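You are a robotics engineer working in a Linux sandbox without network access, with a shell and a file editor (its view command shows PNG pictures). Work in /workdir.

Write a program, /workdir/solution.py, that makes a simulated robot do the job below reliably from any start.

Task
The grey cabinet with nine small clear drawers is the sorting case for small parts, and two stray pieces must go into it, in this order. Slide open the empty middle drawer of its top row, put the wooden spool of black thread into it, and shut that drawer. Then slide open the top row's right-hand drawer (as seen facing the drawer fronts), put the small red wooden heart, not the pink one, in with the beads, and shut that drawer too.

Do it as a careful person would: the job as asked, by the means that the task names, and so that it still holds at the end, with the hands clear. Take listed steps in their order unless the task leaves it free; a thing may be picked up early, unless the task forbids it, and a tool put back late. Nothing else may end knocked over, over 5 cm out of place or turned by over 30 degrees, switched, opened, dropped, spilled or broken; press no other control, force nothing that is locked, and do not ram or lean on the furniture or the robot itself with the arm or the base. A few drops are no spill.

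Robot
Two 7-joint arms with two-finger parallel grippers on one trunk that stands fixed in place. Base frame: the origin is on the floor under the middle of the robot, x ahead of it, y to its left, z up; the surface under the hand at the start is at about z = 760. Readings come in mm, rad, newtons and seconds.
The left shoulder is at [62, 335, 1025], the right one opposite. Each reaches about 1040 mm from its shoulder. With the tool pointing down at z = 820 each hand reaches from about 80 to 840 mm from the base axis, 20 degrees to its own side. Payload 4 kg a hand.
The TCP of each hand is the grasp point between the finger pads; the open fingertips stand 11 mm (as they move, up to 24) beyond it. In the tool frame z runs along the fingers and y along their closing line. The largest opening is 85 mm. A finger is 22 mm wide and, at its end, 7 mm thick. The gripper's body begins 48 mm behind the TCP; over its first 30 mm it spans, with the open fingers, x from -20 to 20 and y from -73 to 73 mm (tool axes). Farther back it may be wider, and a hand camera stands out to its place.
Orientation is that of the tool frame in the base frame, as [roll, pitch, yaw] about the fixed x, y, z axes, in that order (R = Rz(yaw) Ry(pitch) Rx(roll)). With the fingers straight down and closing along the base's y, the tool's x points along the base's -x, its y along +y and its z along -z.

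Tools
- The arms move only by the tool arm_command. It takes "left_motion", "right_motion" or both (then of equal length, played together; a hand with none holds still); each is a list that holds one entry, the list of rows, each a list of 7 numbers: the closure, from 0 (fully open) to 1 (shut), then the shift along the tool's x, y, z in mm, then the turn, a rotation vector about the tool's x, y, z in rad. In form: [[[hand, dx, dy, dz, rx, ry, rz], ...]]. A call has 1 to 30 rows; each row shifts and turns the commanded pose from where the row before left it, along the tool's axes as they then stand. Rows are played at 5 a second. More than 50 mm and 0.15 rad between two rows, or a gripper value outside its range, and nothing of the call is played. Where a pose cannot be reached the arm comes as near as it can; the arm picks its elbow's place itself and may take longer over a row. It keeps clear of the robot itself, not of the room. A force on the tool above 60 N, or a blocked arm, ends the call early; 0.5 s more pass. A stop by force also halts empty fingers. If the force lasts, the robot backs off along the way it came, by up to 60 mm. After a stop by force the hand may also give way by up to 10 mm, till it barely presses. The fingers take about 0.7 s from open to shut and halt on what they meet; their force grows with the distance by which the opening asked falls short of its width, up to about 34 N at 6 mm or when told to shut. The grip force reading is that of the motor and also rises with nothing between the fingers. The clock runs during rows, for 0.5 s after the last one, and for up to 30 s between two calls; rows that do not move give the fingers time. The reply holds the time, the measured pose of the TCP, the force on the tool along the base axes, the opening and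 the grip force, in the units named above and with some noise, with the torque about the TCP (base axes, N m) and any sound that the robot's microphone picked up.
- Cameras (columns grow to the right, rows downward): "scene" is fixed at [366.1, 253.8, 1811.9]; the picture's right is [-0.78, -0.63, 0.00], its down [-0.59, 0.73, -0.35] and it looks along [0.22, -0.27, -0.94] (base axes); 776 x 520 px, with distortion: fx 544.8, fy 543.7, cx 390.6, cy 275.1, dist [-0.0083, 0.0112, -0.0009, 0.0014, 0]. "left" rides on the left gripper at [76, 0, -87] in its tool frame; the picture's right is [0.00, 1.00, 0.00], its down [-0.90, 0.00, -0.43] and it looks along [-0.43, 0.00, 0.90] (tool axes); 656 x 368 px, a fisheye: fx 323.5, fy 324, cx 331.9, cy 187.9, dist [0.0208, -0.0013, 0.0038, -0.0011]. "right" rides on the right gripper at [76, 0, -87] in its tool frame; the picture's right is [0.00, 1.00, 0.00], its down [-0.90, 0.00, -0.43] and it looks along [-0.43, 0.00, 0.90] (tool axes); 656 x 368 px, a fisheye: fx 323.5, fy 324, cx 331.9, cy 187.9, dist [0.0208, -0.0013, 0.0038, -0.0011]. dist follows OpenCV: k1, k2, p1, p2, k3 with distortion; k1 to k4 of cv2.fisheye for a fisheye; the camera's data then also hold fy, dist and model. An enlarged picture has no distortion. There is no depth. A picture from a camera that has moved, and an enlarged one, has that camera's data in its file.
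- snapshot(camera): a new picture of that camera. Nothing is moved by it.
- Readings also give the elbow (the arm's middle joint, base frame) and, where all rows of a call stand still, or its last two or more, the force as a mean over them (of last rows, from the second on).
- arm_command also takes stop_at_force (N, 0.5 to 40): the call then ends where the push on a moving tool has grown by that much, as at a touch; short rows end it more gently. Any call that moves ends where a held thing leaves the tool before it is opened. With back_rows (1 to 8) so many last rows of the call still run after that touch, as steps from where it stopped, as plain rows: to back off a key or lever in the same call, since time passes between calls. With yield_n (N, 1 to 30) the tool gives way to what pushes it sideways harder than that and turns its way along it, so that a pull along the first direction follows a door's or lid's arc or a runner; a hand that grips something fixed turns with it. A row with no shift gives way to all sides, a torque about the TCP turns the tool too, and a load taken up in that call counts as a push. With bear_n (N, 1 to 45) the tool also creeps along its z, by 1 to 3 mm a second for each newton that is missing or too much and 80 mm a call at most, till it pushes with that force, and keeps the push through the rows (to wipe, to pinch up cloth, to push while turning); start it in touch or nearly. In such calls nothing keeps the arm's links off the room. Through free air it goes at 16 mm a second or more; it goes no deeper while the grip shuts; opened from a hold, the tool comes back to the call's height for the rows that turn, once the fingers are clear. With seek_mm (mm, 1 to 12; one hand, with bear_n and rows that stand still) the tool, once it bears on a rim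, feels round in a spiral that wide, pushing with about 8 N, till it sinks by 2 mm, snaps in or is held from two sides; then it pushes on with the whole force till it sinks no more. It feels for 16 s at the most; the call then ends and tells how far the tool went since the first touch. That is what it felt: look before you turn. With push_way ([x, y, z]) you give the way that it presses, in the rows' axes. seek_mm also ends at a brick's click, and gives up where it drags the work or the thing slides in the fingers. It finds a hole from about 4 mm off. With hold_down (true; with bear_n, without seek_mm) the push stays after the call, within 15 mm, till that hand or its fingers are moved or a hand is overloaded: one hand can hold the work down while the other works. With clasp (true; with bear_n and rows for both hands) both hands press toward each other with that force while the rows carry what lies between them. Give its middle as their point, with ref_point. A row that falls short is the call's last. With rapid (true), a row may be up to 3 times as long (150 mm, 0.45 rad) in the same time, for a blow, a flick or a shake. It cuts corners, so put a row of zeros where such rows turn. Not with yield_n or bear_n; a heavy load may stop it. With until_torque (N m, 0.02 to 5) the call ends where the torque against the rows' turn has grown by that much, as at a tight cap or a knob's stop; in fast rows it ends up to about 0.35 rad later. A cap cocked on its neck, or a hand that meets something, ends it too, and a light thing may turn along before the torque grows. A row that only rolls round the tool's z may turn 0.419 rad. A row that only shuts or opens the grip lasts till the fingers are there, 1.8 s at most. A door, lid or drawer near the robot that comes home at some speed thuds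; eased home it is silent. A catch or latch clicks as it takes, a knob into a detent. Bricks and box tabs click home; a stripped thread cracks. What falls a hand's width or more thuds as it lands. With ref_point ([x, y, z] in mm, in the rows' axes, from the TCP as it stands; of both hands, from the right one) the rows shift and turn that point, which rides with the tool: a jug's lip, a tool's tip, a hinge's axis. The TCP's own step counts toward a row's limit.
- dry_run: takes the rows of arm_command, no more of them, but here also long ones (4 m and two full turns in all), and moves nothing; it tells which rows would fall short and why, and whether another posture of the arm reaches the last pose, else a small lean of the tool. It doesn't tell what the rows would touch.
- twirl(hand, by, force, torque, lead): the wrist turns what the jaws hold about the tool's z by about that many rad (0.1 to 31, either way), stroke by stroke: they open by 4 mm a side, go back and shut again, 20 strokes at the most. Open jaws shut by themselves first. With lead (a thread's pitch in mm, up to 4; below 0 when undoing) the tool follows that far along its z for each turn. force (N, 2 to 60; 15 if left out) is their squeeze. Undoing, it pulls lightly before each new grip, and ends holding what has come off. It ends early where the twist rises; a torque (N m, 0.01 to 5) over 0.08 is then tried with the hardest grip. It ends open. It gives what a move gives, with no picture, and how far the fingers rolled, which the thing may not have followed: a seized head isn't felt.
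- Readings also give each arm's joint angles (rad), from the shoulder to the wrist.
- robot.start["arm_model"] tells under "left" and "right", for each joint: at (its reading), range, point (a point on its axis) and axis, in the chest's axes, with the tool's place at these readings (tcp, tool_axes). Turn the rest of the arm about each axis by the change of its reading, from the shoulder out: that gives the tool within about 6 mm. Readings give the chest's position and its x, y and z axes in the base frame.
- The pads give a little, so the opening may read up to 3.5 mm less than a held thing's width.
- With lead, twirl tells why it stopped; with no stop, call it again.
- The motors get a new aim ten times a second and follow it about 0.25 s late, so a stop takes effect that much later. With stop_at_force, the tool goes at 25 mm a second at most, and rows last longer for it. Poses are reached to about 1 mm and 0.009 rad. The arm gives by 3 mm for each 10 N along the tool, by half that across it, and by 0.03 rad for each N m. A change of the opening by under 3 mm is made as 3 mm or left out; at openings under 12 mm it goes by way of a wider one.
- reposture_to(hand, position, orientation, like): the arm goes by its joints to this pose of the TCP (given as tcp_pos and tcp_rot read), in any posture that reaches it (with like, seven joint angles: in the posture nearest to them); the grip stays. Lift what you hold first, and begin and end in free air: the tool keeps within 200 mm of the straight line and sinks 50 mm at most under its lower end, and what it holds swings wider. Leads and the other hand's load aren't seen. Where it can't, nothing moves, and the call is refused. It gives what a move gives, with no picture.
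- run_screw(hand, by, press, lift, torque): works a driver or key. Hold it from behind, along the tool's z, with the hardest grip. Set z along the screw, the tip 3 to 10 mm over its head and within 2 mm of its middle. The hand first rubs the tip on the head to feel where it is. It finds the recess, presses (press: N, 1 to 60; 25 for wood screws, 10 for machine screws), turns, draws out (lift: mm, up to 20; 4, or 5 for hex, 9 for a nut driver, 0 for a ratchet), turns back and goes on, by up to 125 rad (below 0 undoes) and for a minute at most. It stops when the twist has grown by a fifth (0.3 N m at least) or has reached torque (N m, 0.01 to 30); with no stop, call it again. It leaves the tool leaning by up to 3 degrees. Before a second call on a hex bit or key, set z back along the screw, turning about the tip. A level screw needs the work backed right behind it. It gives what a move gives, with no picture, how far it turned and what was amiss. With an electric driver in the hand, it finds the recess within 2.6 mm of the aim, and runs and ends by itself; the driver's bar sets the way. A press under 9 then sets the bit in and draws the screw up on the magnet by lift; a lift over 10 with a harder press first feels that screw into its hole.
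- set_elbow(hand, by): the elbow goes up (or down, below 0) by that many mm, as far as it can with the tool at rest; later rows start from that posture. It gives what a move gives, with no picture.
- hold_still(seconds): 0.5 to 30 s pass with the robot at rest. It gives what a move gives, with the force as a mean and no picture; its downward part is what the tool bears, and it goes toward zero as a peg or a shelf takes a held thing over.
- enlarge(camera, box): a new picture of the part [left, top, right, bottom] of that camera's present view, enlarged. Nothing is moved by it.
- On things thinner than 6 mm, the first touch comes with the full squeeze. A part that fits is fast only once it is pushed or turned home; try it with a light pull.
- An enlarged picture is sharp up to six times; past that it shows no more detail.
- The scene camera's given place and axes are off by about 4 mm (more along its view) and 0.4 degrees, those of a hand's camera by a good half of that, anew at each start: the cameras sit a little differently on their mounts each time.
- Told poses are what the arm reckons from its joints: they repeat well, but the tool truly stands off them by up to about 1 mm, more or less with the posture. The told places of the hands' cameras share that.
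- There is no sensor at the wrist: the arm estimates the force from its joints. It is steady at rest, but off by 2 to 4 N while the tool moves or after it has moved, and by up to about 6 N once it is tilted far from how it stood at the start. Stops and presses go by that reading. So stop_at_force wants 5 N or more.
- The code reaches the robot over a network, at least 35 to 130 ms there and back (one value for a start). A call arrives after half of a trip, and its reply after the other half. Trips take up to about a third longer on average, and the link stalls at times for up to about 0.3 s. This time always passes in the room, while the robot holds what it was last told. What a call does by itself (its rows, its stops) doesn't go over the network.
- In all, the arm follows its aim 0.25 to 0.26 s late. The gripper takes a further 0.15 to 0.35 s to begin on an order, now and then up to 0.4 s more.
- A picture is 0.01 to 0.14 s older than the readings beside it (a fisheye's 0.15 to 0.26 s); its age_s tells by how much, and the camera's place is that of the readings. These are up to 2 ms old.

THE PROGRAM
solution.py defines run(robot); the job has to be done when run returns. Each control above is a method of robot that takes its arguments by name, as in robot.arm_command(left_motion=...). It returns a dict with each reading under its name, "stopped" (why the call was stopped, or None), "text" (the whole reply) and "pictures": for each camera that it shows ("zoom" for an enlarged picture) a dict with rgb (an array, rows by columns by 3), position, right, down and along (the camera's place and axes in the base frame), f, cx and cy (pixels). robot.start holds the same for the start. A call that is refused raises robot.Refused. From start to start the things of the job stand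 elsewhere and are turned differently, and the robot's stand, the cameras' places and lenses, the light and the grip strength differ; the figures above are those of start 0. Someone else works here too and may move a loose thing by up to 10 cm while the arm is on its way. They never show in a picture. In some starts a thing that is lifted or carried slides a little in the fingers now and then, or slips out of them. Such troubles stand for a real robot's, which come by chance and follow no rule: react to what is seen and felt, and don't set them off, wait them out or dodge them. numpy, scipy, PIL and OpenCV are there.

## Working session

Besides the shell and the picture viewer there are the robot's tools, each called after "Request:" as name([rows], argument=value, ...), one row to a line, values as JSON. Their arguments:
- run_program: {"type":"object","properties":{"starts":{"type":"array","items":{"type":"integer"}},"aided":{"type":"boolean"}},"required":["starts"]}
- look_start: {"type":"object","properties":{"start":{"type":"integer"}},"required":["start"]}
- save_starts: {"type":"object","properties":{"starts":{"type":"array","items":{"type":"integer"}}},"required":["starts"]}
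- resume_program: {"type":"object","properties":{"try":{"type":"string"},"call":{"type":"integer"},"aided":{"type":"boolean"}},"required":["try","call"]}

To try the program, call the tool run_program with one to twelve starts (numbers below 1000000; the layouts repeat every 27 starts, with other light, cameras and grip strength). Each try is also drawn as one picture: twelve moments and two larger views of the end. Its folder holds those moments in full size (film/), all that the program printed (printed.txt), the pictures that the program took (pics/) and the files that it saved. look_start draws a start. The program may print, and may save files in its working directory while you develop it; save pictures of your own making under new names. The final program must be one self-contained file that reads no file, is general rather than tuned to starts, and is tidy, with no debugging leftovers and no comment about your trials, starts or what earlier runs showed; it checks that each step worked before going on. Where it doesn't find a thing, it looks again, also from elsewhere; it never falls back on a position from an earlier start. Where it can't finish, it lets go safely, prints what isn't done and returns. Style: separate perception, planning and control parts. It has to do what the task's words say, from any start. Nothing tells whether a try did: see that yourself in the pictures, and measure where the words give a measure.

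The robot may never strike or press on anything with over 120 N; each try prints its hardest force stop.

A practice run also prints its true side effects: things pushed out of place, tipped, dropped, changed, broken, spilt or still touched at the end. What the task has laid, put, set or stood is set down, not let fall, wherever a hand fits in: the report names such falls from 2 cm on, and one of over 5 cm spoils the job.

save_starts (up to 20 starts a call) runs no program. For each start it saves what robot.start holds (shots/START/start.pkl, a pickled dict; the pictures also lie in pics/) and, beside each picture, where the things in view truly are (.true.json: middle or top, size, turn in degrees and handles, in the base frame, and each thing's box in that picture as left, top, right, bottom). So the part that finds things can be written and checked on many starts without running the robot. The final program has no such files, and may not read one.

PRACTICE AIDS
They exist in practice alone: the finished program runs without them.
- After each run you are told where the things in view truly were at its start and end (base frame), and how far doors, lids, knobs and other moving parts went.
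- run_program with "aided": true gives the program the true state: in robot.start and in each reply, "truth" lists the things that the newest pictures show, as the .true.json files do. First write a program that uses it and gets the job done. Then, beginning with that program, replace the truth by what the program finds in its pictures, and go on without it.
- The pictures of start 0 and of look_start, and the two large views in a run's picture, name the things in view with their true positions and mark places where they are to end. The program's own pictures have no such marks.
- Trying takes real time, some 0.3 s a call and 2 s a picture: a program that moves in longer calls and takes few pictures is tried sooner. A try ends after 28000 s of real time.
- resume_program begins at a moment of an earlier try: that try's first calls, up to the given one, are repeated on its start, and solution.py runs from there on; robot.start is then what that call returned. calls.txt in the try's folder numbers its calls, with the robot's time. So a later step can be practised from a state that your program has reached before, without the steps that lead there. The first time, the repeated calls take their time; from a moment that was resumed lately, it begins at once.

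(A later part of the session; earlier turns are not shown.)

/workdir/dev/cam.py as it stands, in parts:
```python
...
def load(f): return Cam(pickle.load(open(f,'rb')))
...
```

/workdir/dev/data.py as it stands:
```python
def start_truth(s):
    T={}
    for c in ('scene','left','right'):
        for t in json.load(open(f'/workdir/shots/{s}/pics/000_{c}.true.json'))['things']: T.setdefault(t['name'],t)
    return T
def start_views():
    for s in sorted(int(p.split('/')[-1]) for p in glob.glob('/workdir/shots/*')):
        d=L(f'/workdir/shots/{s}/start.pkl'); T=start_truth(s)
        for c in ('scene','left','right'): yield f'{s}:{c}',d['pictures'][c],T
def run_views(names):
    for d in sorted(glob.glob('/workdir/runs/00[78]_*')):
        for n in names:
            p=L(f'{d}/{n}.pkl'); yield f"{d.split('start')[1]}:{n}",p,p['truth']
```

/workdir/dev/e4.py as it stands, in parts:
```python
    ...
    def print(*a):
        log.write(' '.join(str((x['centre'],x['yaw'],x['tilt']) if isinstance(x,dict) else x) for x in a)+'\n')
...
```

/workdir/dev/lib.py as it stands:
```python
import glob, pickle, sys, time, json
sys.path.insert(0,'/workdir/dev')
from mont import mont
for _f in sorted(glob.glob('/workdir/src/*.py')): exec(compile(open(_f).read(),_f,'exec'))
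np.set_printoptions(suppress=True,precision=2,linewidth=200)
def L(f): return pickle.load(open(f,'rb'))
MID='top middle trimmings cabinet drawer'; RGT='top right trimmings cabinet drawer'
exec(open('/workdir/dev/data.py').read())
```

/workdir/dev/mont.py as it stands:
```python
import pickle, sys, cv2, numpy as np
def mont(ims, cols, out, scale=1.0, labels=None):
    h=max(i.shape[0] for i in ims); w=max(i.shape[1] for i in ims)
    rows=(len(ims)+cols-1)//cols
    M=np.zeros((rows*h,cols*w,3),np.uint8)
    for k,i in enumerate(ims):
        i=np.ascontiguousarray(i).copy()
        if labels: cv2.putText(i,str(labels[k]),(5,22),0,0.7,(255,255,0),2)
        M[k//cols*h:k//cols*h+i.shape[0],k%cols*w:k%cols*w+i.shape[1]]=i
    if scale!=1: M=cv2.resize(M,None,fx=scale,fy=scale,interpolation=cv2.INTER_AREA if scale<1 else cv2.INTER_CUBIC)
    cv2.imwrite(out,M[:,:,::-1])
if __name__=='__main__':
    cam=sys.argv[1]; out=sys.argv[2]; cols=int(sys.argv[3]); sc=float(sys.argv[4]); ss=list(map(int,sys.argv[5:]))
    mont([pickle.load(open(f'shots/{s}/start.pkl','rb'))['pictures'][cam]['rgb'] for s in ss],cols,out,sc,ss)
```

```bash
cd /workdir; cat src/30_picture.py src/31_cabinet.py src/32_pieces.py; cat dev/build.sh dev/log.py dev/inject.py dev/brief.sh
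```

```text
# ======================================================================================
# Perception
# ======================================================================================

class Picture:
    """A picture with its camera model; `mount` corrects the told place of the camera."""

    def __init__(self, data, mount=np.zeros(6)):
        self.data = data
        self.rgb = data["rgb"]
        u, _, vt = np.linalg.svd(np.array([data["right"], data["down"], data["along"]], float))
        told = (u @ vt).T
        self.pose = Pose(np.array(data["position"], float) + told @ mount[:3],
                         told @ turn(mount[3:]))
        self.focal = np.array([data["f"], data.get("fy", data["f"])], float)
        self.centre = np.array([data["cx"], data["cy"]], float)
        self.dist = np.array(data.get("dist", np.zeros(5)), float)
        self.fisheye = data.get("model") == "fisheye"

    def project(self, points):
        """Pixels of points; what lies behind the camera lands far outside the picture."""
        local, k = self.pose.to_local(points), self.dist
        if self.fisheye:
            radius = np.maximum(np.hypot(local[..., 0], local[..., 1]), 1e-9)
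            angle = np.minimum(np.arctan2(radius, local[..., 2]), 1.5)
            a2 = angle * angle
            bent = angle * (1 + a2 * (k[0] + a2 * (k[1] + a2 * (k[2] + a2 * k[3]))))
            flat = local[..., :2] * (bent / radius)[..., None]
        else:
            ideal = np.clip(local[..., :2] / np.maximum(local[..., 2:], 1e-6), -1.2, 1.2)
            x, y = ideal[..., 0], ideal[..., 1]
            r2 = x * x + y * y
            gain = 1 + r2 * (k[0] + r2 * (k[1] + r2 * k[4]))
            flat = np.stack([x * gain + 2 * k[2] * x * y + k[3] * (r2 + 2 * x * x),
                             y * gain + k[2] * (r2 + 2 * y * y) + 2 * k[3] * x * y], -1)
        return flat * self.focal + self.centre

    def on_level(self, pixel, z):
        """Where the ray through a pixel meets the level z; None if it doesn't."""
        flat = ((np.asarray(pixel, float) - self.centre) / self.focal).reshape(1, 1, 2)
        undistort = cv2.fisheye.undistortPoints if self.fisheye else cv2.undistortPoints
        ray = self.pose.R @ np.append(undistort(flat, np.eye(3), self.dist).ravel(), 1.0)
        if ray[2] > -0.2 or z > self.pose.p[2] - 20:
            return None
        return self.pose.p + ray * (z - self.pose.p[2]) / ray[2]

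    def shows(self, points, margin=0.0):
        pixels = self.project(points)
        size = np.array(self.rgb.shape[1::-1])
        return np.all((pixels >= margin) & (pixels <= size - 1 - margin), -1)

    def sample(self, image, points):
        """Values of an image of this picture's size at a two-dimensional array of points."""
        pixels = self.project(points).astype(np.float32)
        return cv2.remap(image, pixels, None, cv2.INTER_LINEAR, borderValue=0)

    def whiteness(self, blur):
        return cv2.GaussianBlur(self.rgb.min(2).astype(np.float32), (0, 0), blur)


# ---- The cabinet, by its white labels and tabs ---------------------------------------

def front_pattern():
    """Points on a top drawer's front with +1 where it is white and -1 where it is dark."""
    white = [[0, y, LABEL_Z + z] for y, z in ((-21, 0), (21, 0), (-10, 4), (10, 4))]
    white += [[-0.7 * TAB_DEPTH, y, TAB_Z] for y in (-26, 0, 26)]
    dark = [[0, y, LABEL_Z + 12] for y in (-16, 0, 16)]
    dark += [[0, y, LABEL_Z + 2] for y in (-43, -34, 34, 43)]
    return np.array(white + dark, float), np.array([1.0] * len(white) + [-1.0] * len(dark))


def correlation(values, signs):
    values = values - values.mean(-1, keepdims=True)
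    return values @ signs / np.sqrt(((values ** 2).sum(-1) + 25.0 * len(signs)) * len(signs))


def search_cabinet(picture):
    """The rough place of the cabinet: where the pattern of its nine fronts fits best."""
    points, signs = front_pattern()
    points = np.vstack([points + [0, c * COLUMN_PITCH, -r * ROW_PITCH] for c, r in DRAWERS])
    signs = np.tile(signs, len(DRAWERS))
    image = picture.whiteness(1.2)

    def best(places, yaws):
        places = np.column_stack([places, np.full(len(places), TABLE_Z)])
        fits = np.array([correlation(picture.sample(image, places[:, None] + points @ turn_z(yaw).T),
                                     signs) for yaw in yaws])
        i, j = np.unravel_index(fits.argmax(), fits.shape)
        return places[j, :2], yaws[i]

    place, yaw = best(grid(np.arange(560, 1000, 6), np.arange(-300, 301, 10)),
                      np.radians(np.arange(-32, 33, 4)))
    place, yaw = best(place + grid(np.arange(-12, 13, 2), np.arange(-12, 13, 2)),
                      yaw + np.radians(np.arange(-4, 5)))
    return Cabinet(place[0], place[1], yaw)


def search_slide(picture, cabinet, column):
    """Roughly how far a top drawer is out: where the edges of its label and tab show best."""
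    edges = [([0, side * LABEL_WIDTH / 2, LABEL_Z + z], [0, side, 0]) for side in (-1, 1) for z in (-3, 3)]
    edges += [([0, y, LABEL_Z + LABEL_HEIGHT / 2], [0, 0, 0.7]) for y in (-21, 0, 21)]
    edges += [([-x * TAB_DEPTH, side * TAB_WIDTH / 2, TAB_Z], [0, side, 0]) for side in (-1, 1) for x in (0.5, 0.9)]
    edges += [([-TAB_DEPTH, y, TAB_Z - 2], [0, 0, -1]) for y in (-27, 0, 27)]
    points, outward = np.array(edges, float).transpose(1, 0, 2)
    tries = grid(np.arange(-4.0, TRAVEL + 8), [-1.5, 0.0, 1.5], [0.0])
    local = points + [0, column * COLUMN_PITCH, 0] - tries[:, None]
    image = picture.whiteness(0.6)
    inside, outside = (picture.sample(image, cabinet.pose.to_base(local + step * outward)) for step in (-2, 2))
    return float(tries[np.sqrt(np.maximum(inside - outside, 0)).sum(1).argmax(), 0])


def measure_label(picture, image, cabinet, column, row, reach):
    """The pixel of a label's middle, from its outline near the expected place, or None."""
    step, edge = 0.5, 1.5
    middle, axes = cabinet.label(column, row), cabinet.pose.R
    ny, nz = round(LABEL_WIDTH / 2 / step), round(LABEL_HEIGHT / 2 / step)
    free, e = round(reach / step), round(edge / step)
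    ys = np.arange(-ny - free - e, ny + free + e + 1) * step
    zs = np.arange(-nz - free - e, nz + free + e + 1) * step
    points = middle + ys[None, :, None] * axes[:, 1] + zs[:, None, None] * UP
    if not picture.shows(points[::len(zs) - 1, ::len(ys) - 1]).all():
        return None
    patch = picture.sample(image, points)
    rise_z = cv2.blur(patch[2 * e:, e:-e] - patch[:-2 * e, e:-e], (2 * ny + 1, 1))
    rise_y = cv2.blur(patch[e:-e, 2 * e:] - patch[e:-e, :-2 * e], (1, 2 * nz - 3))
    n = 2 * free + 1
    top, bottom = -rise_z[2 * nz:, ny:ny + n], rise_z[:n, ny:ny + n]
    left, right = -rise_y[nz:nz + n, 2 * ny:], rise_y[nz:nz + n, :n]
    fit = top + 0.5 * bottom + left + right
    i, j = np.unravel_index(fit.argmax(), fit.shape)
    weakest = min(top[i, j], left[i, j], right[i, j])
    if not (0 < i < n - 1 and 0 < j < n - 1) or weakest < 0.08 * patch.max():
        return None

    def peak(before, at, after):
        return 0.5 * (before - after) / min(before - 2 * at + after, -1e-6)

    dz = (i - free + peak(*fit[i - 1:i + 2, j])) * step
    dy = (j - free + peak(*fit[i, j - 1:j + 2])) * step
    return picture.project(middle + dy * axes[:, 1] + dz * UP)


def measure_labels(picture, cabinet, reach, drawers=DRAWERS):
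    image = picture.whiteness(0.5)
    found = {drawer: measure_label(picture, image, cabinet, *drawer, reach) for drawer in drawers}
    return {drawer: pixel for drawer, pixel in found.items() if pixel is not None}


def label_errors(picture, cabinet, labels):
    return picture.project([cabinet.label(*d) for d in labels]) - np.array(list(labels.values()))


def fit_cabinet(picture, cabinet, column):
    """The cabinet near where it was, with the slide of one top drawer; None if not seen well."""
    def build(values):
        return Cabinet(*values[:3], {**cabinet.slides, column: values[3]})

    def refit(guess, labels):
        start, scale = np.array([guess.x, guess.y, guess.yaw, guess.out(column)]), np.array([1, 1, 0.005, 1])
        return build(least_squares(
            lambda v: np.append(label_errors(picture, build(v), labels), 0.01 * (v - start) / scale),
            start, x_scale=scale, loss="soft_l1", f_scale=0.7).x)

    beside = [drawer for drawer in DRAWERS if drawer[0] != column]
    labels = measure_labels(picture, cabinet, 8.0, beside)
    if len(labels) < 4:
        return None
    found = refit(cabinet, labels)
    found = found.with_slide(column, search_slide(picture, found, column))
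    drawers = DRAWERS if found.out(column) < 10 else beside + [(column, 0)]
    for reach in (4.0, 2.5):
        labels = measure_labels(picture, found, reach, drawers)
        if len(labels) < 5:
            return None
        found = refit(found, labels)
    errors = np.linalg.norm(label_errors(picture, found, labels), axis=1)
    good = {drawer for drawer, error in zip(labels, errors) if error < 2.0}
    return found if len(good) >= 5 and (column, 0) in good else None


def calibrate_mount(views):
    """How a hand's camera truly sits, and the cabinet, from views with the wrist turned over.

    `views` holds pairs of a picture's data and the cabinet's rough place in that picture.
    Returns None if the labels are not seen well in all of them.
    """
    spread = np.array([3.0, 3.0, 3.0, 0.005, 0.005, 0.005])
    rough = views[-1][1]
    values = np.append([rough.x, rough.y, rough.yaw], np.zeros(6))
    measured = [(data, measure_labels(Picture(data), cabinet, 8.0)) for data, cabinet in views]

    def misfits(v):
        return [label_errors(Picture(data, v[3:]), Cabinet(*v[:3]), labels) for data, labels in measured]

    def errors(v):
        return np.append(np.vstack(misfits(v)) / 0.3, v[3:] / spread)

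    for reach in (4.0, 2.5, 2.5):
        if any(len(labels) < 4 for _, labels in measured):
            return None
        values = least_squares(errors, values, x_scale=np.append([1, 1, 0.005], spread), loss="soft_l1").x
        measured = [(data, measure_labels(Picture(data, values[3:]), Cabinet(*values[:3]), reach))
                    for data, _ in views]
    if any(len(labels) < 5 for _, labels in measured) or np.median(np.abs(np.vstack(misfits(values)))) > 0.6:
        return None
    return values[3:], Cabinet(*values[:3])

# ---- The pieces, by drawing their models over colour maps ----------------------------

def ramp(values, zero, one):
    return np.clip((values - zero) / (one - zero), 0.0, 1.0)


def hue_saturation_value(picture):
    smooth = cv2.GaussianBlur(picture.rgb.astype(np.float32) / 255, (0, 0), 0.6)
    hue, saturation, value = cv2.split(cv2.cvtColor(smooth, cv2.COLOR_RGB2HSV))
    return (hue + 180) % 360 - 180, saturation, value


def colour_maps(piece, picture):
    """How much each pixel looks like the piece's main colour, and like black thread."""
    hue, saturation, value = hue_saturation_value(picture)
    if piece is HEART:
        red = ramp(hue, -12, -7) * ramp(hue, 26, 14) * ramp(saturation, 0.3, 0.45)
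        return red * ramp(value, 0.06, 0.12), np.zeros_like(red)
    around = cv2.GaussianBlur(value, (0, 0), 25)
    black = ramp(value / np.maximum(around, 0.2), 0.75, 0.5) * ramp(saturation * value, 0.13, 0.08)
    wood = (ramp(hue, 8, 16) * ramp(hue, 58, 44) * ramp(saturation, 0.14, 0.24)
            * ramp(saturation, 0.8, 0.68))
    return wood * (1 - black), black


def faces(piece, pose, eye):
    """Outlines of the piece from back to front, each with the index of its colour map."""
    if piece is HEART:
        return [(0, heart_outline(HEART_THICKNESS / 2))]
    near = 1.0 if pose.to_local(eye)[2] > 0 else -1.0
    end, inner = near * SPOOL_LENGTH / 2, near * (SPOOL_LENGTH / 2 - FLANGE)
    parts = [(0, SPOOL_RADIUS, -end, -inner), (1, THREAD_RADIUS, -near * THREAD_LENGTH / 2, inner),
             (0, SPOOL_RADIUS, inner, end), (1, BORE_RADIUS, end, end)]
    return [(colour, np.vstack([circle(r, a), circle(r, b)])) for colour, r, a, b in parts]


def resting_pose(piece, lying, level, x, y, yaw):
    if piece is HEART:
        return Pose(np.array([x, y, level + HEART_THICKNESS / 2]), turn_z(yaw))
    if lying:
        return Pose(np.array([x, y, level + SPOOL_RADIUS]), turn_z(yaw) @ turn([0, np.pi / 2, 0]))
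    return Pose(np.array([x, y, level + SPOOL_LENGTH / 2]), np.eye(3))


class Window:
    """The colour maps round a place, at a fixed scale, for drawing a piece's model on."""

    SIZE, MM_PER_PIXEL = 128, 0.8

    def __init__(self, picture, maps, piece, middle):
        self.piece, self.eye = piece, picture.pose.p
        self.depth = np.linalg.norm(middle - self.eye)
        along = (middle - self.eye) / self.depth
        right = np.cross(picture.pose.R[:, 1], along)
        right /= np.linalg.norm(right)
        self.axes = np.column_stack([right, np.cross(along, right), along])
        steps = (np.arange(self.SIZE) - self.SIZE / 2) * self.MM_PER_PIXEL
        points = middle + steps[None, :, None] * right + steps[:, None, None] * self.axes[:, 1]
        self.main, self.black = (picture.sample(image, points) for image in maps)
        self.blur = max(0.8, 0.6 * self.depth / picture.focal[0] / self.MM_PER_PIXEL)

    def match(self, pose):
        """The overlap, over the union, of the drawn model and the colours in the picture."""
        drawn = np.zeros((self.SIZE, self.SIZE, 2), np.uint8)
        for colour, outline in faces(self.piece, pose, self.eye):
            local = (pose.to_base(outline) - self.eye) @ self.axes
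            pixels = local[:, :2] / local[:, 2:] * self.depth / self.MM_PER_PIXEL + self.SIZE / 2
            pixels = np.round(pixels * 16).astype(np.int32)
            polygon = pixels if self.piece is HEART else cv2.convexHull(pixels)
            cv2.fillPoly(drawn, [polygon], (0, 255) if colour else (255, 0), cv2.LINE_8, 4)
        near = cv2.dilate(drawn.max(2), np.ones((13, 13), np.uint8)) / np.float32(255)
        main, black = cv2.split(cv2.GaussianBlur(drawn / np.float32(255), (0, 0), self.blur))
        shared, union = np.minimum(main, self.main).sum(), np.maximum(main, self.main * near).sum()
        stray = (near * np.maximum(self.black - black, 0)).sum()
        both = (shared + np.minimum(black, self.black).sum()) / (union + black.sum() + 0.2 * stray + 1)
        return float(np.sqrt(both * shared / (union + 1)))


def fit_piece(picture, maps, piece, pixel, level):
    """The best fit of the piece resting on a level and covering a pixel, or None."""
    heights = {False: HEART_THICKNESS} if piece is HEART else {False: SPOOL_LENGTH, True: SPOOL_RADIUS}
    best = None
    for lying, height in heights.items():
        seed = picture.on_level(pixel, level + height)
        if seed is None:
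            continue
        window = Window(picture, maps, piece, seed)

        def misfit(values, lying=lying, window=window):
            return -window.match(resting_pose(piece, lying, level, *values))

        if piece is HEART:
            starts = [(seed[0] + 2 * np.sin(a), seed[1] - 2 * np.cos(a), a)
                      for a in np.radians(np.arange(0, 360, 20))]
        elif lying:
            starts = [(seed[0] + d * np.cos(a), seed[1] + d * np.sin(a), a)
                      for a in np.radians(np.arange(0, 180, 20)) for d in (-19, 0, 19)]
        else:
            lower = [picture.on_level(pixel, level + z) for z in (SPOOL_LENGTH, 20, 2)]
            starts = [(p[0], p[1], 0.0) for p in lower]
        start = np.array(min(starts, key=misfit))
        if -misfit(start) < 0.25:
            continue
        simplex = np.vstack([start, start + np.diag([3.0, 3.0, 0.2])])
        result = minimize(misfit, start, method="Nelder-Mead",
                          options={"initial_simplex": simplex, "maxfev": 90, "xatol": 0.1, "fatol": 0.002})
        if best is None or -result.fun > best.match:
            best = Sighting(piece, resting_pose(piece, lying, level, *result.x), level, -result.fun)
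    return best


def blobs(image):
    count, _, stats, centres = cv2.connectedComponentsWithStats((image > 0.5).astype(np.uint8))
    return [(centres[i], stats[i, cv2.CC_STAT_AREA]) for i in range(1, count)]


def hidden_by_cabinet(cabinet, eye, point):
    """Whether the line of sight passes through the cabinet, or through the beads on its way down."""
    x, y, z = cabinet.pose.to_local(point + np.linspace(0, 1, 150)[:, None] * (eye - point)).T
    body = (x > 14) & (x < CABINET_DEPTH) & (np.abs(y) < CABINET_HALF_WIDTH) & (z < CABINET_HEIGHT - 2)
    beads = ((np.abs(x + cabinet.out(RIGHT) - BEADS_DEPTH / 2) < BEADS_DEPTH / 2) & (z[0] < FLOOR_Z)
             & (np.abs(y - RIGHT * COLUMN_PITCH) < INNER_HALF_WIDTH) & (np.abs(z - FLOOR_Z - 10) < 10))
    return bool(np.any(body | beads))


def supports(cabinet, piece):
    """Levels that the piece may rest on, each with a test of whether it reaches to a point."""
    found = [(TABLE_Z, lambda p: 250 < p[0] < 1100 and abs(p[1]) < 750 and not cabinet.covers(p))]
    if cabinet.out(piece.column) > 30:
        for height in (0.0,) if piece is SPOOL else (0.0, BEAD_HEIGHT):
            found.append((TABLE_Z + FLOOR_Z + height, lambda p: cabinet.in_drawer(piece.column, p)))
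    return found


def find_piece(picture, piece, cabinet):
    """All places in a picture that look like the piece, the best match first."""
    maps = colour_maps(piece, picture)
    seeds = [(pixel, area, 180 if piece is HEART else 35) for pixel, area in blobs(maps[0])]
    near_wood = cv2.dilate(maps[0], np.ones((7, 7), np.uint8))
    seeds += [(pixel, area, 300) for pixel, area in blobs(maps[1])
              if area < 40 or near_wood[round(pixel[1]), round(pixel[0])] < 0.5]
    found = []
    for pixel, area, least in seeds:
        fits = []
        for level, reaches in supports(cabinet, piece):
            point = picture.on_level(pixel, level + (3 if piece is HEART else 20))
            if point is None or not reaches(point) or hidden_by_cabinet(cabinet, picture.pose.p, point):
                continue
            if least < area * (np.linalg.norm(point - picture.pose.p) / picture.focal[0]) ** 2 < 1600:
                fits.append(fit_piece(picture, maps, piece, pixel, level))
        found += sorted(filter(None, fits), key=lambda s: -s.match)[:1]
    distinct = []
    for sighting in sorted(found, key=lambda s: -s.match):
        if all(np.linalg.norm(sighting.pose.p - other.pose.p) > 25 for other in distinct):
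            distinct.append(sighting)
    return distinct

#!/bin/sh
cd /workdir; cat src/*.py "$@" > solution.py; python3 -c "import ast;ast.parse(open('solution.py').read())"; wc -l solution.py


# ---- dev only ----
_log=open('log.txt','w',buffering=1); _clock=[0.0]; _npic=[0]
def LOG(*a): _log.write(f'{_clock[0]:6.1f} '+' '.join(str(x) for x in a)+'\n')
def _f(x):
    if isinstance(x,Hand): return x.name
    if isinstance(x,Piece): return x.name
    if isinstance(x,Pose): return f"P({np.round(x.p,1).tolist()} t{np.degrees(np.arccos(np.clip(-x.R[2,2],-1,1))):.0f} h{np.degrees(np.arctan2(x.R[0,1],-x.R[1,1])):.0f})"
    if isinstance(x,Sighting): return f"S({x.piece.name} {np.round(x.pose.p,1).tolist()} {'lying ' if x.lying else ''}m{x.match:.2f})"
    if isinstance(x,Grasp): return f"G({x.hand} {_f(x.pose)} w{x.width:.1f} c{x.cost:.1f})"
    if isinstance(x,Cabinet): return f"C({x.x:.1f} {x.y:.1f} {np.degrees(x.yaw):.2f} { {k:round(float(v),1) for k,v in x.slides.items()} })"
    if isinstance(x,np.ndarray): return str(np.round(x,1).tolist())
    if isinstance(x,(Picture,dict)): return f'pic{_npic[0]}'
    if isinstance(x,(list,tuple)): return '['+' '.join(_f(v) for v in x)+']'
    if isinstance(x,float): return f'{x:.1f}'
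    return str(x)
def _trace(cls,name,after=None):
    fn=getattr(cls,name)
    def w(self,*a,**k):
        try: r=fn(self,*a,**k)
        except Trouble as e: LOG('  !',name,e); raise
        LOG(name,getattr(self,'name',''),_f(a),_f(list(k.values())) if k else '','->',_f(r),after(self) if after else ''); return r
    setattr(cls,name,w)
for _n in ('overview','calibrate','look_at_drawer'): _trace(Job,_n,lambda s:_f(s.cabinet))
for _n in ('sight','look_at','hints','choose_grasp','put','put_back'): _trace(Job,_n)
for _n in ('take','set_down','pull_tab','reposture','find_table','feel','grip'): _trace(Hand,_n,lambda s:f'at {_f(s.pose.p)} w{s.width}')
class _Proxy:
    def __init__(s,r): s.r=r; s.start=r.start; s.Refused=r.Refused
    def __getattr__(s,n):
        def call(**k):
            rep=getattr(s.r,n)(**k)
            if 'clock' in rep: _clock[0]=rep['clock']
            if n=='snapshot':
                _npic[0]+=1
                import pickle; pickle.dump(rep['pictures'][k['camera']],open(f'p{_npic[0]}.pkl','wb'))
            if n=='arm_command':
                h='left' if 'left_motion' in k else 'right'
                extra=[l for l in rep['text'].split('\n') if 'sound' in l or 'heard' in l]
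                if rep['stopped'] or extra: LOG('  STOP',h,rep['stopped'],extra,rep[h+'_tcp_pos'],'F',rep[h+'_wrist_force'],'w',rep[h+'_gripper_width'])
                if VERBOSE: LOG('    cmd',h,len(k[h+'_motion'][0]),rep[h+'_tcp_pos'],'F',rep[h+'_wrist_force'],'w',rep[h+'_gripper_width'],rep[h+'_joint angles'])
            return rep
        return call
VERBOSE=True
_run=run
def run(robot): _run(_Proxy(robot))


# ---- dev only: let go of each piece once, somewhere along the carry ----
_play=Hand.play; _inj={}
DROP={'spool':(8,38),'red heart':(8,38)}
def _iplay(self,poses,**o):
    if self.grasp and self.grasp.piece.name in DROP:
        n=self.grasp.piece.name
        if n not in _inj:
            seed=int(abs(sum(self.robot.start['left_tcp_pos'])*10+sum(self.robot.start['right_tcp_pos'])*70))+len(n)
            _inj[n]=int(np.random.default_rng(seed).integers(*DROP[n]))
        if _inj[n] is not None:
            if _inj[n]<len(poses) and len(poses)>2:
                k=_inj[n]; _inj[n]=None
                part=poses[:min(k+4,30)]; rows=[]; k=min(k,len(part)-2)
                for i,(last,pose) in enumerate(zip([self.aim]+part,part)):
                    s,r=last.gap(pose)
                    rows.append([1.0 if i<k else 1-(self.width+6)/85,*(last.R.T@s).tolist(),*r.tolist()])
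                self.robot.arm_command(**{f'{self.name}_motion':[rows]})
                self.read(self.robot.arm_command(**{f'{self.name}_motion':[[[1.0,0,0,0,0,0,0]]*2]}))
                self.aim=self.pose
                LOG('INJECTED DROP',n,_f(self.pose),self.width)
                self.check_hold(); return False
            _inj[n]=max(0,_inj[n]-len(poses))
    return _play(self,poses,**o)
Hand.play=_iplay
#!/bin/bash
# the notable lines of some runs
for d in "$@"; do echo "== $d"; grep -v '   cmd' $d/log.txt | grep -e INJECTED -e '  ! [ptc]' -e 'sight ' -e ' take ' -e 'set_down' -e 'put_back' -e 'choose_grasp.*None' | sed -e 's/red heart/H/g; s/spool/S/g; s/\.[0-9]\([],]\)/\1/g' | cut -c1-125; done
```

```bash
cd /workdir; ls runs | tail -30; cat runs/016_start64/log.txt | cut -c1-220 | tail -70; cat dev/t14.py
```

```text
008_start26
009_start4
010_start13
010_start2
010_start21
010_start4
011_start21
012_start21
013_start54
013_start56
013_start58
013_start61
013_start66
013_start69
014_start71
014_start74
014_start79
014_start93
015_start55
015_start57
015_start59
015_start60
015_start62
015_start63
016_start64
016_start65
016_start67
016_start68
016_start70
016_start72
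 192.9     cmd left 9 [667.0, 20.9, 1028.7] F [1.8, -2.9, 0.2] w 35.1 [0.979, 0.623, 0.641, 1.323, -0.089, 0.745, -0.49]
 192.9 set_down left [P([666.2, 20.3, 953.8] t35 h-0)]  -> True at [667.0, 20.9, 1028.7] w35.1
 194.7     cmd left 2 [666.3, 20.0, 1027.9] F [1.2, -2.2, 0.2] w 85.3 [0.981, 0.625, 0.642, 1.325, -0.087, 0.745, -0.492]
 194.7 grip left [85.0]  -> None at [666.3, 20.0, 1027.9] w85.3
 195.7 sight  [spool pic18]  -> S(spool [673.0, 23.1, 926.7] lying m0.83) 
 195.7 put  [left]  -> True 
 200.6     cmd left 8 [485.9, 20.3, 986.2] F [1.0, -4.0, -0.9] w 85.3 [1.843, 0.627, 1.093, 2.14, 1.375, 0.274, -2.309]
 201.7 look_at_drawer  [left 0]  -> pic19 C(728.2 20.6 -0.04 {0: 111.1})
 203.3     cmd left 5 [565.2, 20.8, 949.2] F [0.4, -5.6, -0.5] w 85.3 [1.503, 0.714, 0.883, 2.033, 1.878, 0.251, -2.761]
 205.7     cmd left 9 [595.4, 20.8, 944.7] F [0.8, -4.0, 0.6] w 85.3 [1.353, 0.705, 0.749, 1.97, 1.892, 0.298, -2.716]
 205.7 feel left [P([595.6, 20.7, 945.0] t58 h-0) 5.0]  -> True at [595.4, 20.8, 944.7] w85.3
 207.8     cmd left 2 [595.3, 20.4, 944.9] F [1.4, -4.7, 0.7] w 67.1 [1.354, 0.705, 0.749, 1.969, 1.89, 0.298, -2.716]
 207.8 grip left [0.0]  -> None at [595.3, 20.4, 944.9] w67.1
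 211.9     cmd left 18 [701.7, 20.6, 944.7] F [5.3, -5.0, 0.0] w 67.1 [1.136, 0.822, 0.745, 1.702, 1.791, 0.14, -2.539]
 213.5   STOP left None ['heard: click'] [706.0, 20.4, 944.6] F [-4.6, -2.5, 2.9] w 67.1
 213.5     cmd left 5 [706.0, 20.4, 944.6] F [-4.6, -2.5, 2.9] w 67.1 [1.15, 0.843, 0.785, 1.686, 1.759, 0.108, -2.525]
 215.7     cmd left 2 [706.2, 20.4, 944.4] F [1.5, -4.1, 0.2] w 85.3 [1.147, 0.843, 0.78, 1.686, 1.763, 0.11, -2.525]
 215.7 grip left [85.0]  -> None at [706.2, 20.4, 944.4] w85.3
 217.2     cmd left 5 [677.2, 20.4, 949.5] F [1.6, -3.4, -0.5] w 85.3 [1.176, 0.782, 0.735, 1.763, 1.803, 0.183, -2.553]
 217.2 pull_tab left [P([595.6, 20.7, 945.0] t58 h-0) [113.1, -0.1, 0.0]]  -> [110.4, -0.3, -0.4] at [677.2, 20.4, 949.5] w85.3
 219.0     cmd left 5 [594.8, 20.4, 984.2] F [0.7, -4.9, -0.4] w 85.3 [1.412, 0.639, 0.833, 1.941, 1.587, 0.253, -2.361]
 220.0 look_at_drawer  [left 0]  -> pic20 C(728.8 21.0 -0.25 {0: -0.1})
 220.0 hints  [red heart [pic20 pic20 pic20 pic20]]  -> [[572.4, -246.9, 762.5] [571.4, -244.9, 762.5]] 
 224.0     cmd left 14 [519.2, 401.3, 979.8] F [1.2, -2.3, 0.5] w 85.3 [-0.55, 0.36, -0.506, 1.71, 0.192, 0.942, -0.012]
 226.8     cmd right 8 [504.8, -207.3, 938.1] F [-0.4, -3.1, 0.5] w 85.3 [1.234, 0.431, 0.733, 2.098, 0.75, 0.504, -1.749]
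 227.8 look_at  [[572.4, -246.9, 762.5] 300.0]  -> pic21 
 227.8 sight  [red heart pic21]  -> S(red heart [572.5, -246.6, 762.5] m0.92) 
 227.8 choose_grasp  [S(red heart [572.5, -246.6, 762.5] m0.92) C(728.8 21.0 -0.25 {0: -0.1, -1: 113.0})]  -> G(right P([572.5, -246.6, 783.8] t0 h-82) w32.0 c2.8) 
 227.8 choose_grasp  [S(red heart [572.5, -246.6, 762.5] m0.92) C(728.8 21.0 -0.25 {0: -0.1, -1: 0.0})]  -> G(right P([572.5, -246.6, 783.8] t0 h-82) w32.0 c2.8) 
 230.4     cmd right 7 [597.5, -93.7, 985.1] F [-2.4, -3.2, 1.8] w 85.3 [1.578, 0.874, 1.414, 2.105, 1.031, -0.316, -1.864]
 231.4 look_at_drawer  [right -1]  -> pic22 C(727.4 20.1 -0.22 {0: -0.1, -1: -0.1})
 233.1     cmd right 5 [674.9, -96.6, 949.2] F [-1.7, -1.5, 2.2] w 85.3 [1.349, 1.021, 1.325, 1.939, 0.977, -0.412, -1.888]
 235.4     cmd right 9 [705.2, -97.1, 944.0] F [-1.8, -2.6, 0.3] w 85.3 [1.269, 1.03, 1.269, 1.855, 0.991, -0.391, -1.895]
 235.4 feel right [P([705.5, -95.9, 945.0] t58 h-0) 5.0]  -> True at [705.2, -97.1, 944.0] w85.3
 237.3     cmd right 2 [704.9, -96.1, 944.7] F [-0.4, -0.7, 0.6] w 67.1 [1.267, 1.026, 1.269, 1.855, 0.991, -0.393, -1.892]
 237.3 grip right [0.0]  -> None at [704.9, -96.1, 944.7] w67.1
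 241.5     cmd right 18 [600.2, -96.3, 944.7] F [-1.8, -1.0, 1.1] w 67.1 [1.541, 1.023, 1.414, 2.142, 0.871, -0.442, -1.812]
 243.8     cmd right 5 [591.9, -96.7, 944.6] F [-1.4, -1.9, 0.2] w 67.1 [1.564, 1.026, 1.431, 2.161, 0.881, -0.45, -1.824]
 245.9     cmd right 2 [591.7, -95.8, 945.2] F [-1.4, -2.4, 0.3] w 85.3 [1.566, 1.023, 1.428, 2.159, 0.883, -0.445, -1.826]
 245.9 grip right [85.0]  -> None at [591.7, -95.8, 945.2] w85.3
 247.4     cmd right 5 [561.6, -96.3, 950.7] F [-0.3, -1.8, 1.1] w 85.3 [1.655, 1.007, 1.475, 2.227, 0.897, -0.435, -1.836]
 247.4 pull_tab right [P([705.5, -95.9, 945.0] t58 h-0) [-113.1, 0.4, -0.0]]  -> [-113.6, -0.8, -0.4] at [561.6, -96.3, 950.7] w85.3
 252.4     cmd right 5 [480.5, -96.0, 984.7] F [-1.3, -1.9, 0.3] w 85.3 [1.904, 0.623, 1.337, 2.349, -0.646, -0.171, -0.194]
 253.4 look_at_drawer  [right -1]  -> pic23 C(725.4 19.1 -0.02 {0: -0.1, -1: 111.5})
 262.8     cmd right 20 [573.3, -245.5, 854.2] F [0.2, -1.3, 1.5] w 85.3 [-0.192, 0.784, -0.623, 1.503, -2.635, -1.019, 1.141]
 263.8 sight  [red heart pic24]  -> S(red heart [573.1, -247.8, 762.5] m0.94) 
 263.8 choose_grasp  [S(red heart [573.1, -247.8, 762.5] m0.94) C(725.4 19.1 -0.02 {0: -0.1, -1: 111.5}) G(right P([572.5, -246.6, 783.8] t0 h-82) w32.0 c2.8)]  -> G(right P([573.1, -247.8, 783.8] t0 h-84) w32.0 c2.8) 
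 266.2     cmd right 8 [573.2, -248.2, 818.7] F [-1.1, -1.6, 1.1] w 52.5 [-0.183, 0.831, -0.595, 1.539, -2.599, -0.939, 1.093]
 268.4     cmd right 8 [572.9, -248.7, 789.3] F [0.5, -1.8, 0.2] w 52.5 [-0.173, 0.876, -0.574, 1.56, -2.566, -0.878, 1.066]
 268.4 feel right [P([573.1, -247.8, 789.8] t0 h-84) 5.0]  -> True at [572.9, -248.7, 789.3] w52.5
 271.7   STOP right stopped in row 14 (right hand): the force on the tool changed by as much as was asked; the commanded pose now lies on the row's line, as far along as the tool got [] [573.5, -248.3, 780.7] F [-1.3, -1
 271.7     cmd right 16 [573.5, -248.3, 780.7] F [-1.3, -1.5, 1.0] w 52.5 [-0.171, 0.892, -0.569, 1.562, -2.555, -0.864, 1.059]
 271.7 feel right [P([573.1, -247.8, 773.8] t0 h-84) 1.0] [5.0] -> False at [573.5, -248.3, 780.7] w52.5
 272.6     cmd right 2 [572.8, -248.3, 784.2] F [-0.6, -1.7, 1.0] w 52.5 [-0.171, 0.883, -0.571, 1.564, -2.56, -0.867, 1.052]
 272.6 find_table right [G(right P([573.1, -247.8, 783.8] t0 h-84) w32.0 c2.8)]  -> True at [572.8, -248.3, 784.2] w52.5
 274.0     cmd right 2 [572.8, -248.2, 784.3] F [-0.5, -1.6, 1.1] w 32.0 [-0.176, 0.888, -0.576, 1.557, -2.566, -0.874, 1.059]
 274.0 grip right [0.0]  -> None at [572.8, -248.2, 784.3] w32.0
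 275.9     cmd right 7 [573.1, -248.4, 839.6] F [-0.3, -2.2, 1.1] w 32.0 [-0.206, 0.81, -0.634, 1.515, -2.609, -0.997, 1.094]
 275.9 take right [G(right P([573.1, -247.8, 783.8] t0 h-84) w32.0 c2.8)]  -> True at [573.1, -248.4, 839.6] w32.0
 277.0   ! put the right hand has no way to [ 691.  -97. 1017.]
 277.0   ! put_back the right hand has no way to [ 535. -397.  839.]
 277.0   ! put_back the right hand has no way to [ 535. -397.  839.]
 277.0   ! put_back the right hand has no way to [ 535. -397.  839.]
 277.0   ! put_back the right hand has no way to [ 535. -397.  839.]
 277.0   ! put_back the right hand has no way to [ 535. -397.  839.]
 277.0   ! put_back the right hand has no way to [ 535. -397.  839.]
 277.0   ! put_back the right hand has no way to [ 535. -397.  839.]
 277.0   ! put_back the right hand has no way to [ 535. -397.  839.]
 277.0   ! put_back the right hand has no way to [ 535. -397.  839.]
 277.0   ! put_back the right hand has no way to [ 535. -397.  839.]
# offline planning test over all layouts
exec(open('/workdir/dev/lib.py').read())
rad=np.radians
for s in range(int(sys.argv[1]),int(sys.argv[2])):
    st=L(f'shots/{s}/start.pkl'); T=start_truth(s); arms={n:Arm(st,n) for n in SIDES}
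    h=T[MID]['handles'][0]; cab=Cabinet(h[0]+7.6,h[1],0.); out=[]
    for pc,k in ((SPOOL,'thread spool'),(HEART,'wooden heart')):
        C=T[k]['centre']; sg=Sighting(pc,resting_pose(pc,False,TABLE_Z,C[0],C[1],rad(T[k]['yaw'])),TABLE_Z,1.)
        t=time.time()
        for mode,c in (('open',cab.with_slide(pc.column,OPEN_SLIDE)),('shut',cab)):
            G=ranked_grasps(arms,c,sg,lambda g:0); g=None
            for i,x in enumerate(G[:12]):
                if can_carry(arms[x.hand],HOME_JOINTS,c,arms[x.hand].home,x): g=x; break
            if g: break
        if g is None: out.append(f'{pc.name} NONE {len(G)}'); continue
        cost,pl=plan_placement(arms[g.hand],cab.with_slide(pc.column,OPEN_SLIDE),g)
        out.append(f"{pc.name[:5]} {C[0]-cab.x:.0f},{C[1]-cab.y:.0f} {mode} #{i} {g.hand[0]} t{np.degrees(g.tilt):.0f} h{np.degrees(g.heading):.0f} w{g.width:.0f} pl t{np.degrees(np.arccos(-pl.R[2,2])):.0f} z{pl.p[2]:.0f} c{cost:.1f} {time.time()-t:.1f}s")
    # drawer views
    bad=[]
    for n,a in arms.items():
        for col in (0,-1):
            for sl in (0,113):
                c=cab.with_slide(col,sl)
                for i,v in enumerate(front_views(c,col)):
                    r,_=plan_route(a,HOME_JOINTS,c,hand_shape(85),a.home,v,[tab_pose(c,col),tab_pose(c.with_slide(col,113-sl),col),front_views(c.with_slide(col,113-sl),col)[0]])
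                    if r is None: bad.append((n[0],col,sl,i))
    print(s,round(cab.x),cab.y,' | '.join(out),bad,flush=True)
```

```bash
cd /workdir; cat dev/lib.py; cat dev/sub.py; python3 - <<'E'
import pickle
s=pickle.load(open('shots/0/start.pkl','rb'))
print(s['arm_model']['right']['range'], s['arm_model']['left']['range'])
E
python3 - <<'E'
import glob,re,numpy as np,ast
J=[]
for f in sorted(glob.glob('/workdir/runs/01[3-6]*/log.txt')):
    js=[ast.literal_eval(l[l.rindex('['):]) for l in open(f) if '   cmd ' in l]
    js=np.array(js); print(f[-22:-8],js.min(0).round(1),js.max(0).round(1))
E
```

```text
import glob, pickle, sys, time, json
sys.path.insert(0,'/workdir/dev')
from mont import mont
for _f in sorted(glob.glob('/workdir/src/*.py')): exec(compile(open(_f).read(),_f,'exec'))
np.set_printoptions(suppress=True,precision=2,linewidth=200)
def L(f): return pickle.load(open(f,'rb'))
MID='top middle trimmings cabinet drawer'; RGT='top right trimmings cabinet drawer'
exec(open('/workdir/dev/data.py').read())
def sub(p,*pairs):
    s=open(p).read()
    for a,b in pairs:
        assert s.count(a)==1,(p,a,s.count(a))
        s=s.replace(a,b)
    open(p,'w').write(s)
[[-3.05433, 3.05433], [-2.19911, 2.19911], [-3.05433, 3.05433], [0.03491, 2.53073], [-3.05433, 3.05433], [-2.04204, 2.04204], [-3.05433, 3.05433]] [[-3.05433, 3.05433], [-2.19911, 2.19911], [-3.05433, 3.05433], [0.03491, 2.53073], [-3.05433, 3.05433], [-2.04204, 2.04204], [-3.05433, 3.05433]]
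ns/013_start54 [-0.9  0.3 -1.1  0.8  0.1  0.1 -2.5] [1.5 1.  0.6 2.2 2.  1.4 0.6]
ns/013_start56 [-0.8  0.3 -0.9  0.8 -0.2 -0.4 -2.5] [1.7 1.  1.4 2.3 1.8 1.2 0.3]
ns/013_start58 [-1.4  0.3 -1.4  0.8 -2.4 -1.4 -2.3] [1.2 1.  0.5 2.2 1.9 1.1 2.6]
ns/013_start61 [-0.7  0.3 -0.8  0.8  0.   0.  -2.7] [1.7 1.  0.9 2.3 2.3 1.2 0.1]
ns/013_start66 [-0.7  0.3 -0.8  0.6  0.1 -0.4 -2.6] [1.6 1.  1.  2.2 2.3 1.2 0.1]
ns/013_start69 [-0.8  0.3 -1.   0.8  0.  -0.3 -2.7] [1.7 1.  1.3 2.3 2.2 1.2 0.4]
ns/014_start71 [-1.1  0.3 -1.2  0.8  0.1  0.1 -2.7] [1.2 1.  0.5 2.2 2.2 1.3 0.8]
ns/014_start74 [-1.   0.3 -0.9  0.7 -1.6 -1.1 -2.8] [1.7 1.  1.2 2.3 2.5 1.4 1.2]
ns/014_start79 [-0.7  0.3 -0.8  0.7 -0.1 -0.3 -2.3] [1.6 1.  1.3 2.1 1.8 1.2 0.1]
ns/014_start93 [-0.8  0.3 -0.9  0.7 -0.1 -0.1 -2.6] [1.6 1.  1.  2.2 2.3 1.2 0.2]
ns/015_start55 [-0.9  0.3 -1.3  0.7 -2.5 -1.1 -2.7] [1.3 1.3 0.4 2.3 2.1 1.5 2.7]
ns/015_start57 [-1.4  0.3 -1.1  0.7 -0.   0.4 -2.5] [1.3 1.  0.4 2.3 2.2 1.4 1.1]
ns/015_start59 [-1.4  0.3 -1.3  1.4 -1.4 -1.1 -2.2] [1.5 0.8 1.  2.2 1.5 1.3 1.3]
ns/015_start60 [-0.9  0.3 -1.4  0.7 -2.5 -1.1 -2.7] [1.5 1.4 0.6 2.4 2.3 1.6 2.7]
ns/015_start62 [-0.7  0.3 -0.8  0.3  0.  -0.5 -2.7] [1.7 1.3 1.5 2.4 2.3 1.4 0.7]
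ns/015_start63 [-0.7  0.3 -0.8  1.5  0.1  0.1 -2.5] [1.2 0.8 0.5 2.1 1.8 1.  0.1]
ns/016_start64 [-0.8  0.3 -0.9  1.1 -2.6 -1.  -2.8] [1.9 1.2 1.5 2.3 1.9 1.2 1.1]
ns/016_start65 [-0.9  0.3 -1.   0.7  0.2  0.4 -2.8] [ 1.2  1.2  0.5  2.3  2.2  1.5 -0. ]
ns/016_start67 [-1.8  0.2 -1.5  0.9 -1.4 -1.3 -2.8] [1.8 0.9 1.3 2.3 2.2 1.4 1.8]
ns/016_start68 [-0.9  0.3 -1.1  0.7 -0.8 -0.3 -2.4] [1.7 1.4 1.3 2.2 2.  1.2 0.8]
ns/016_start70 [-0.8  0.3 -0.9  0.8 -0.4 -0.2 -2.4] [1.7 1.  1.2 2.2 1.8 1.2 0.4]
ns/016_start72 [-0.8  0.3 -0.9  0.7  0.1  0.3 -2.6] [1.2 1.  0.5 2.3 2.3 1.4 0.1]
```

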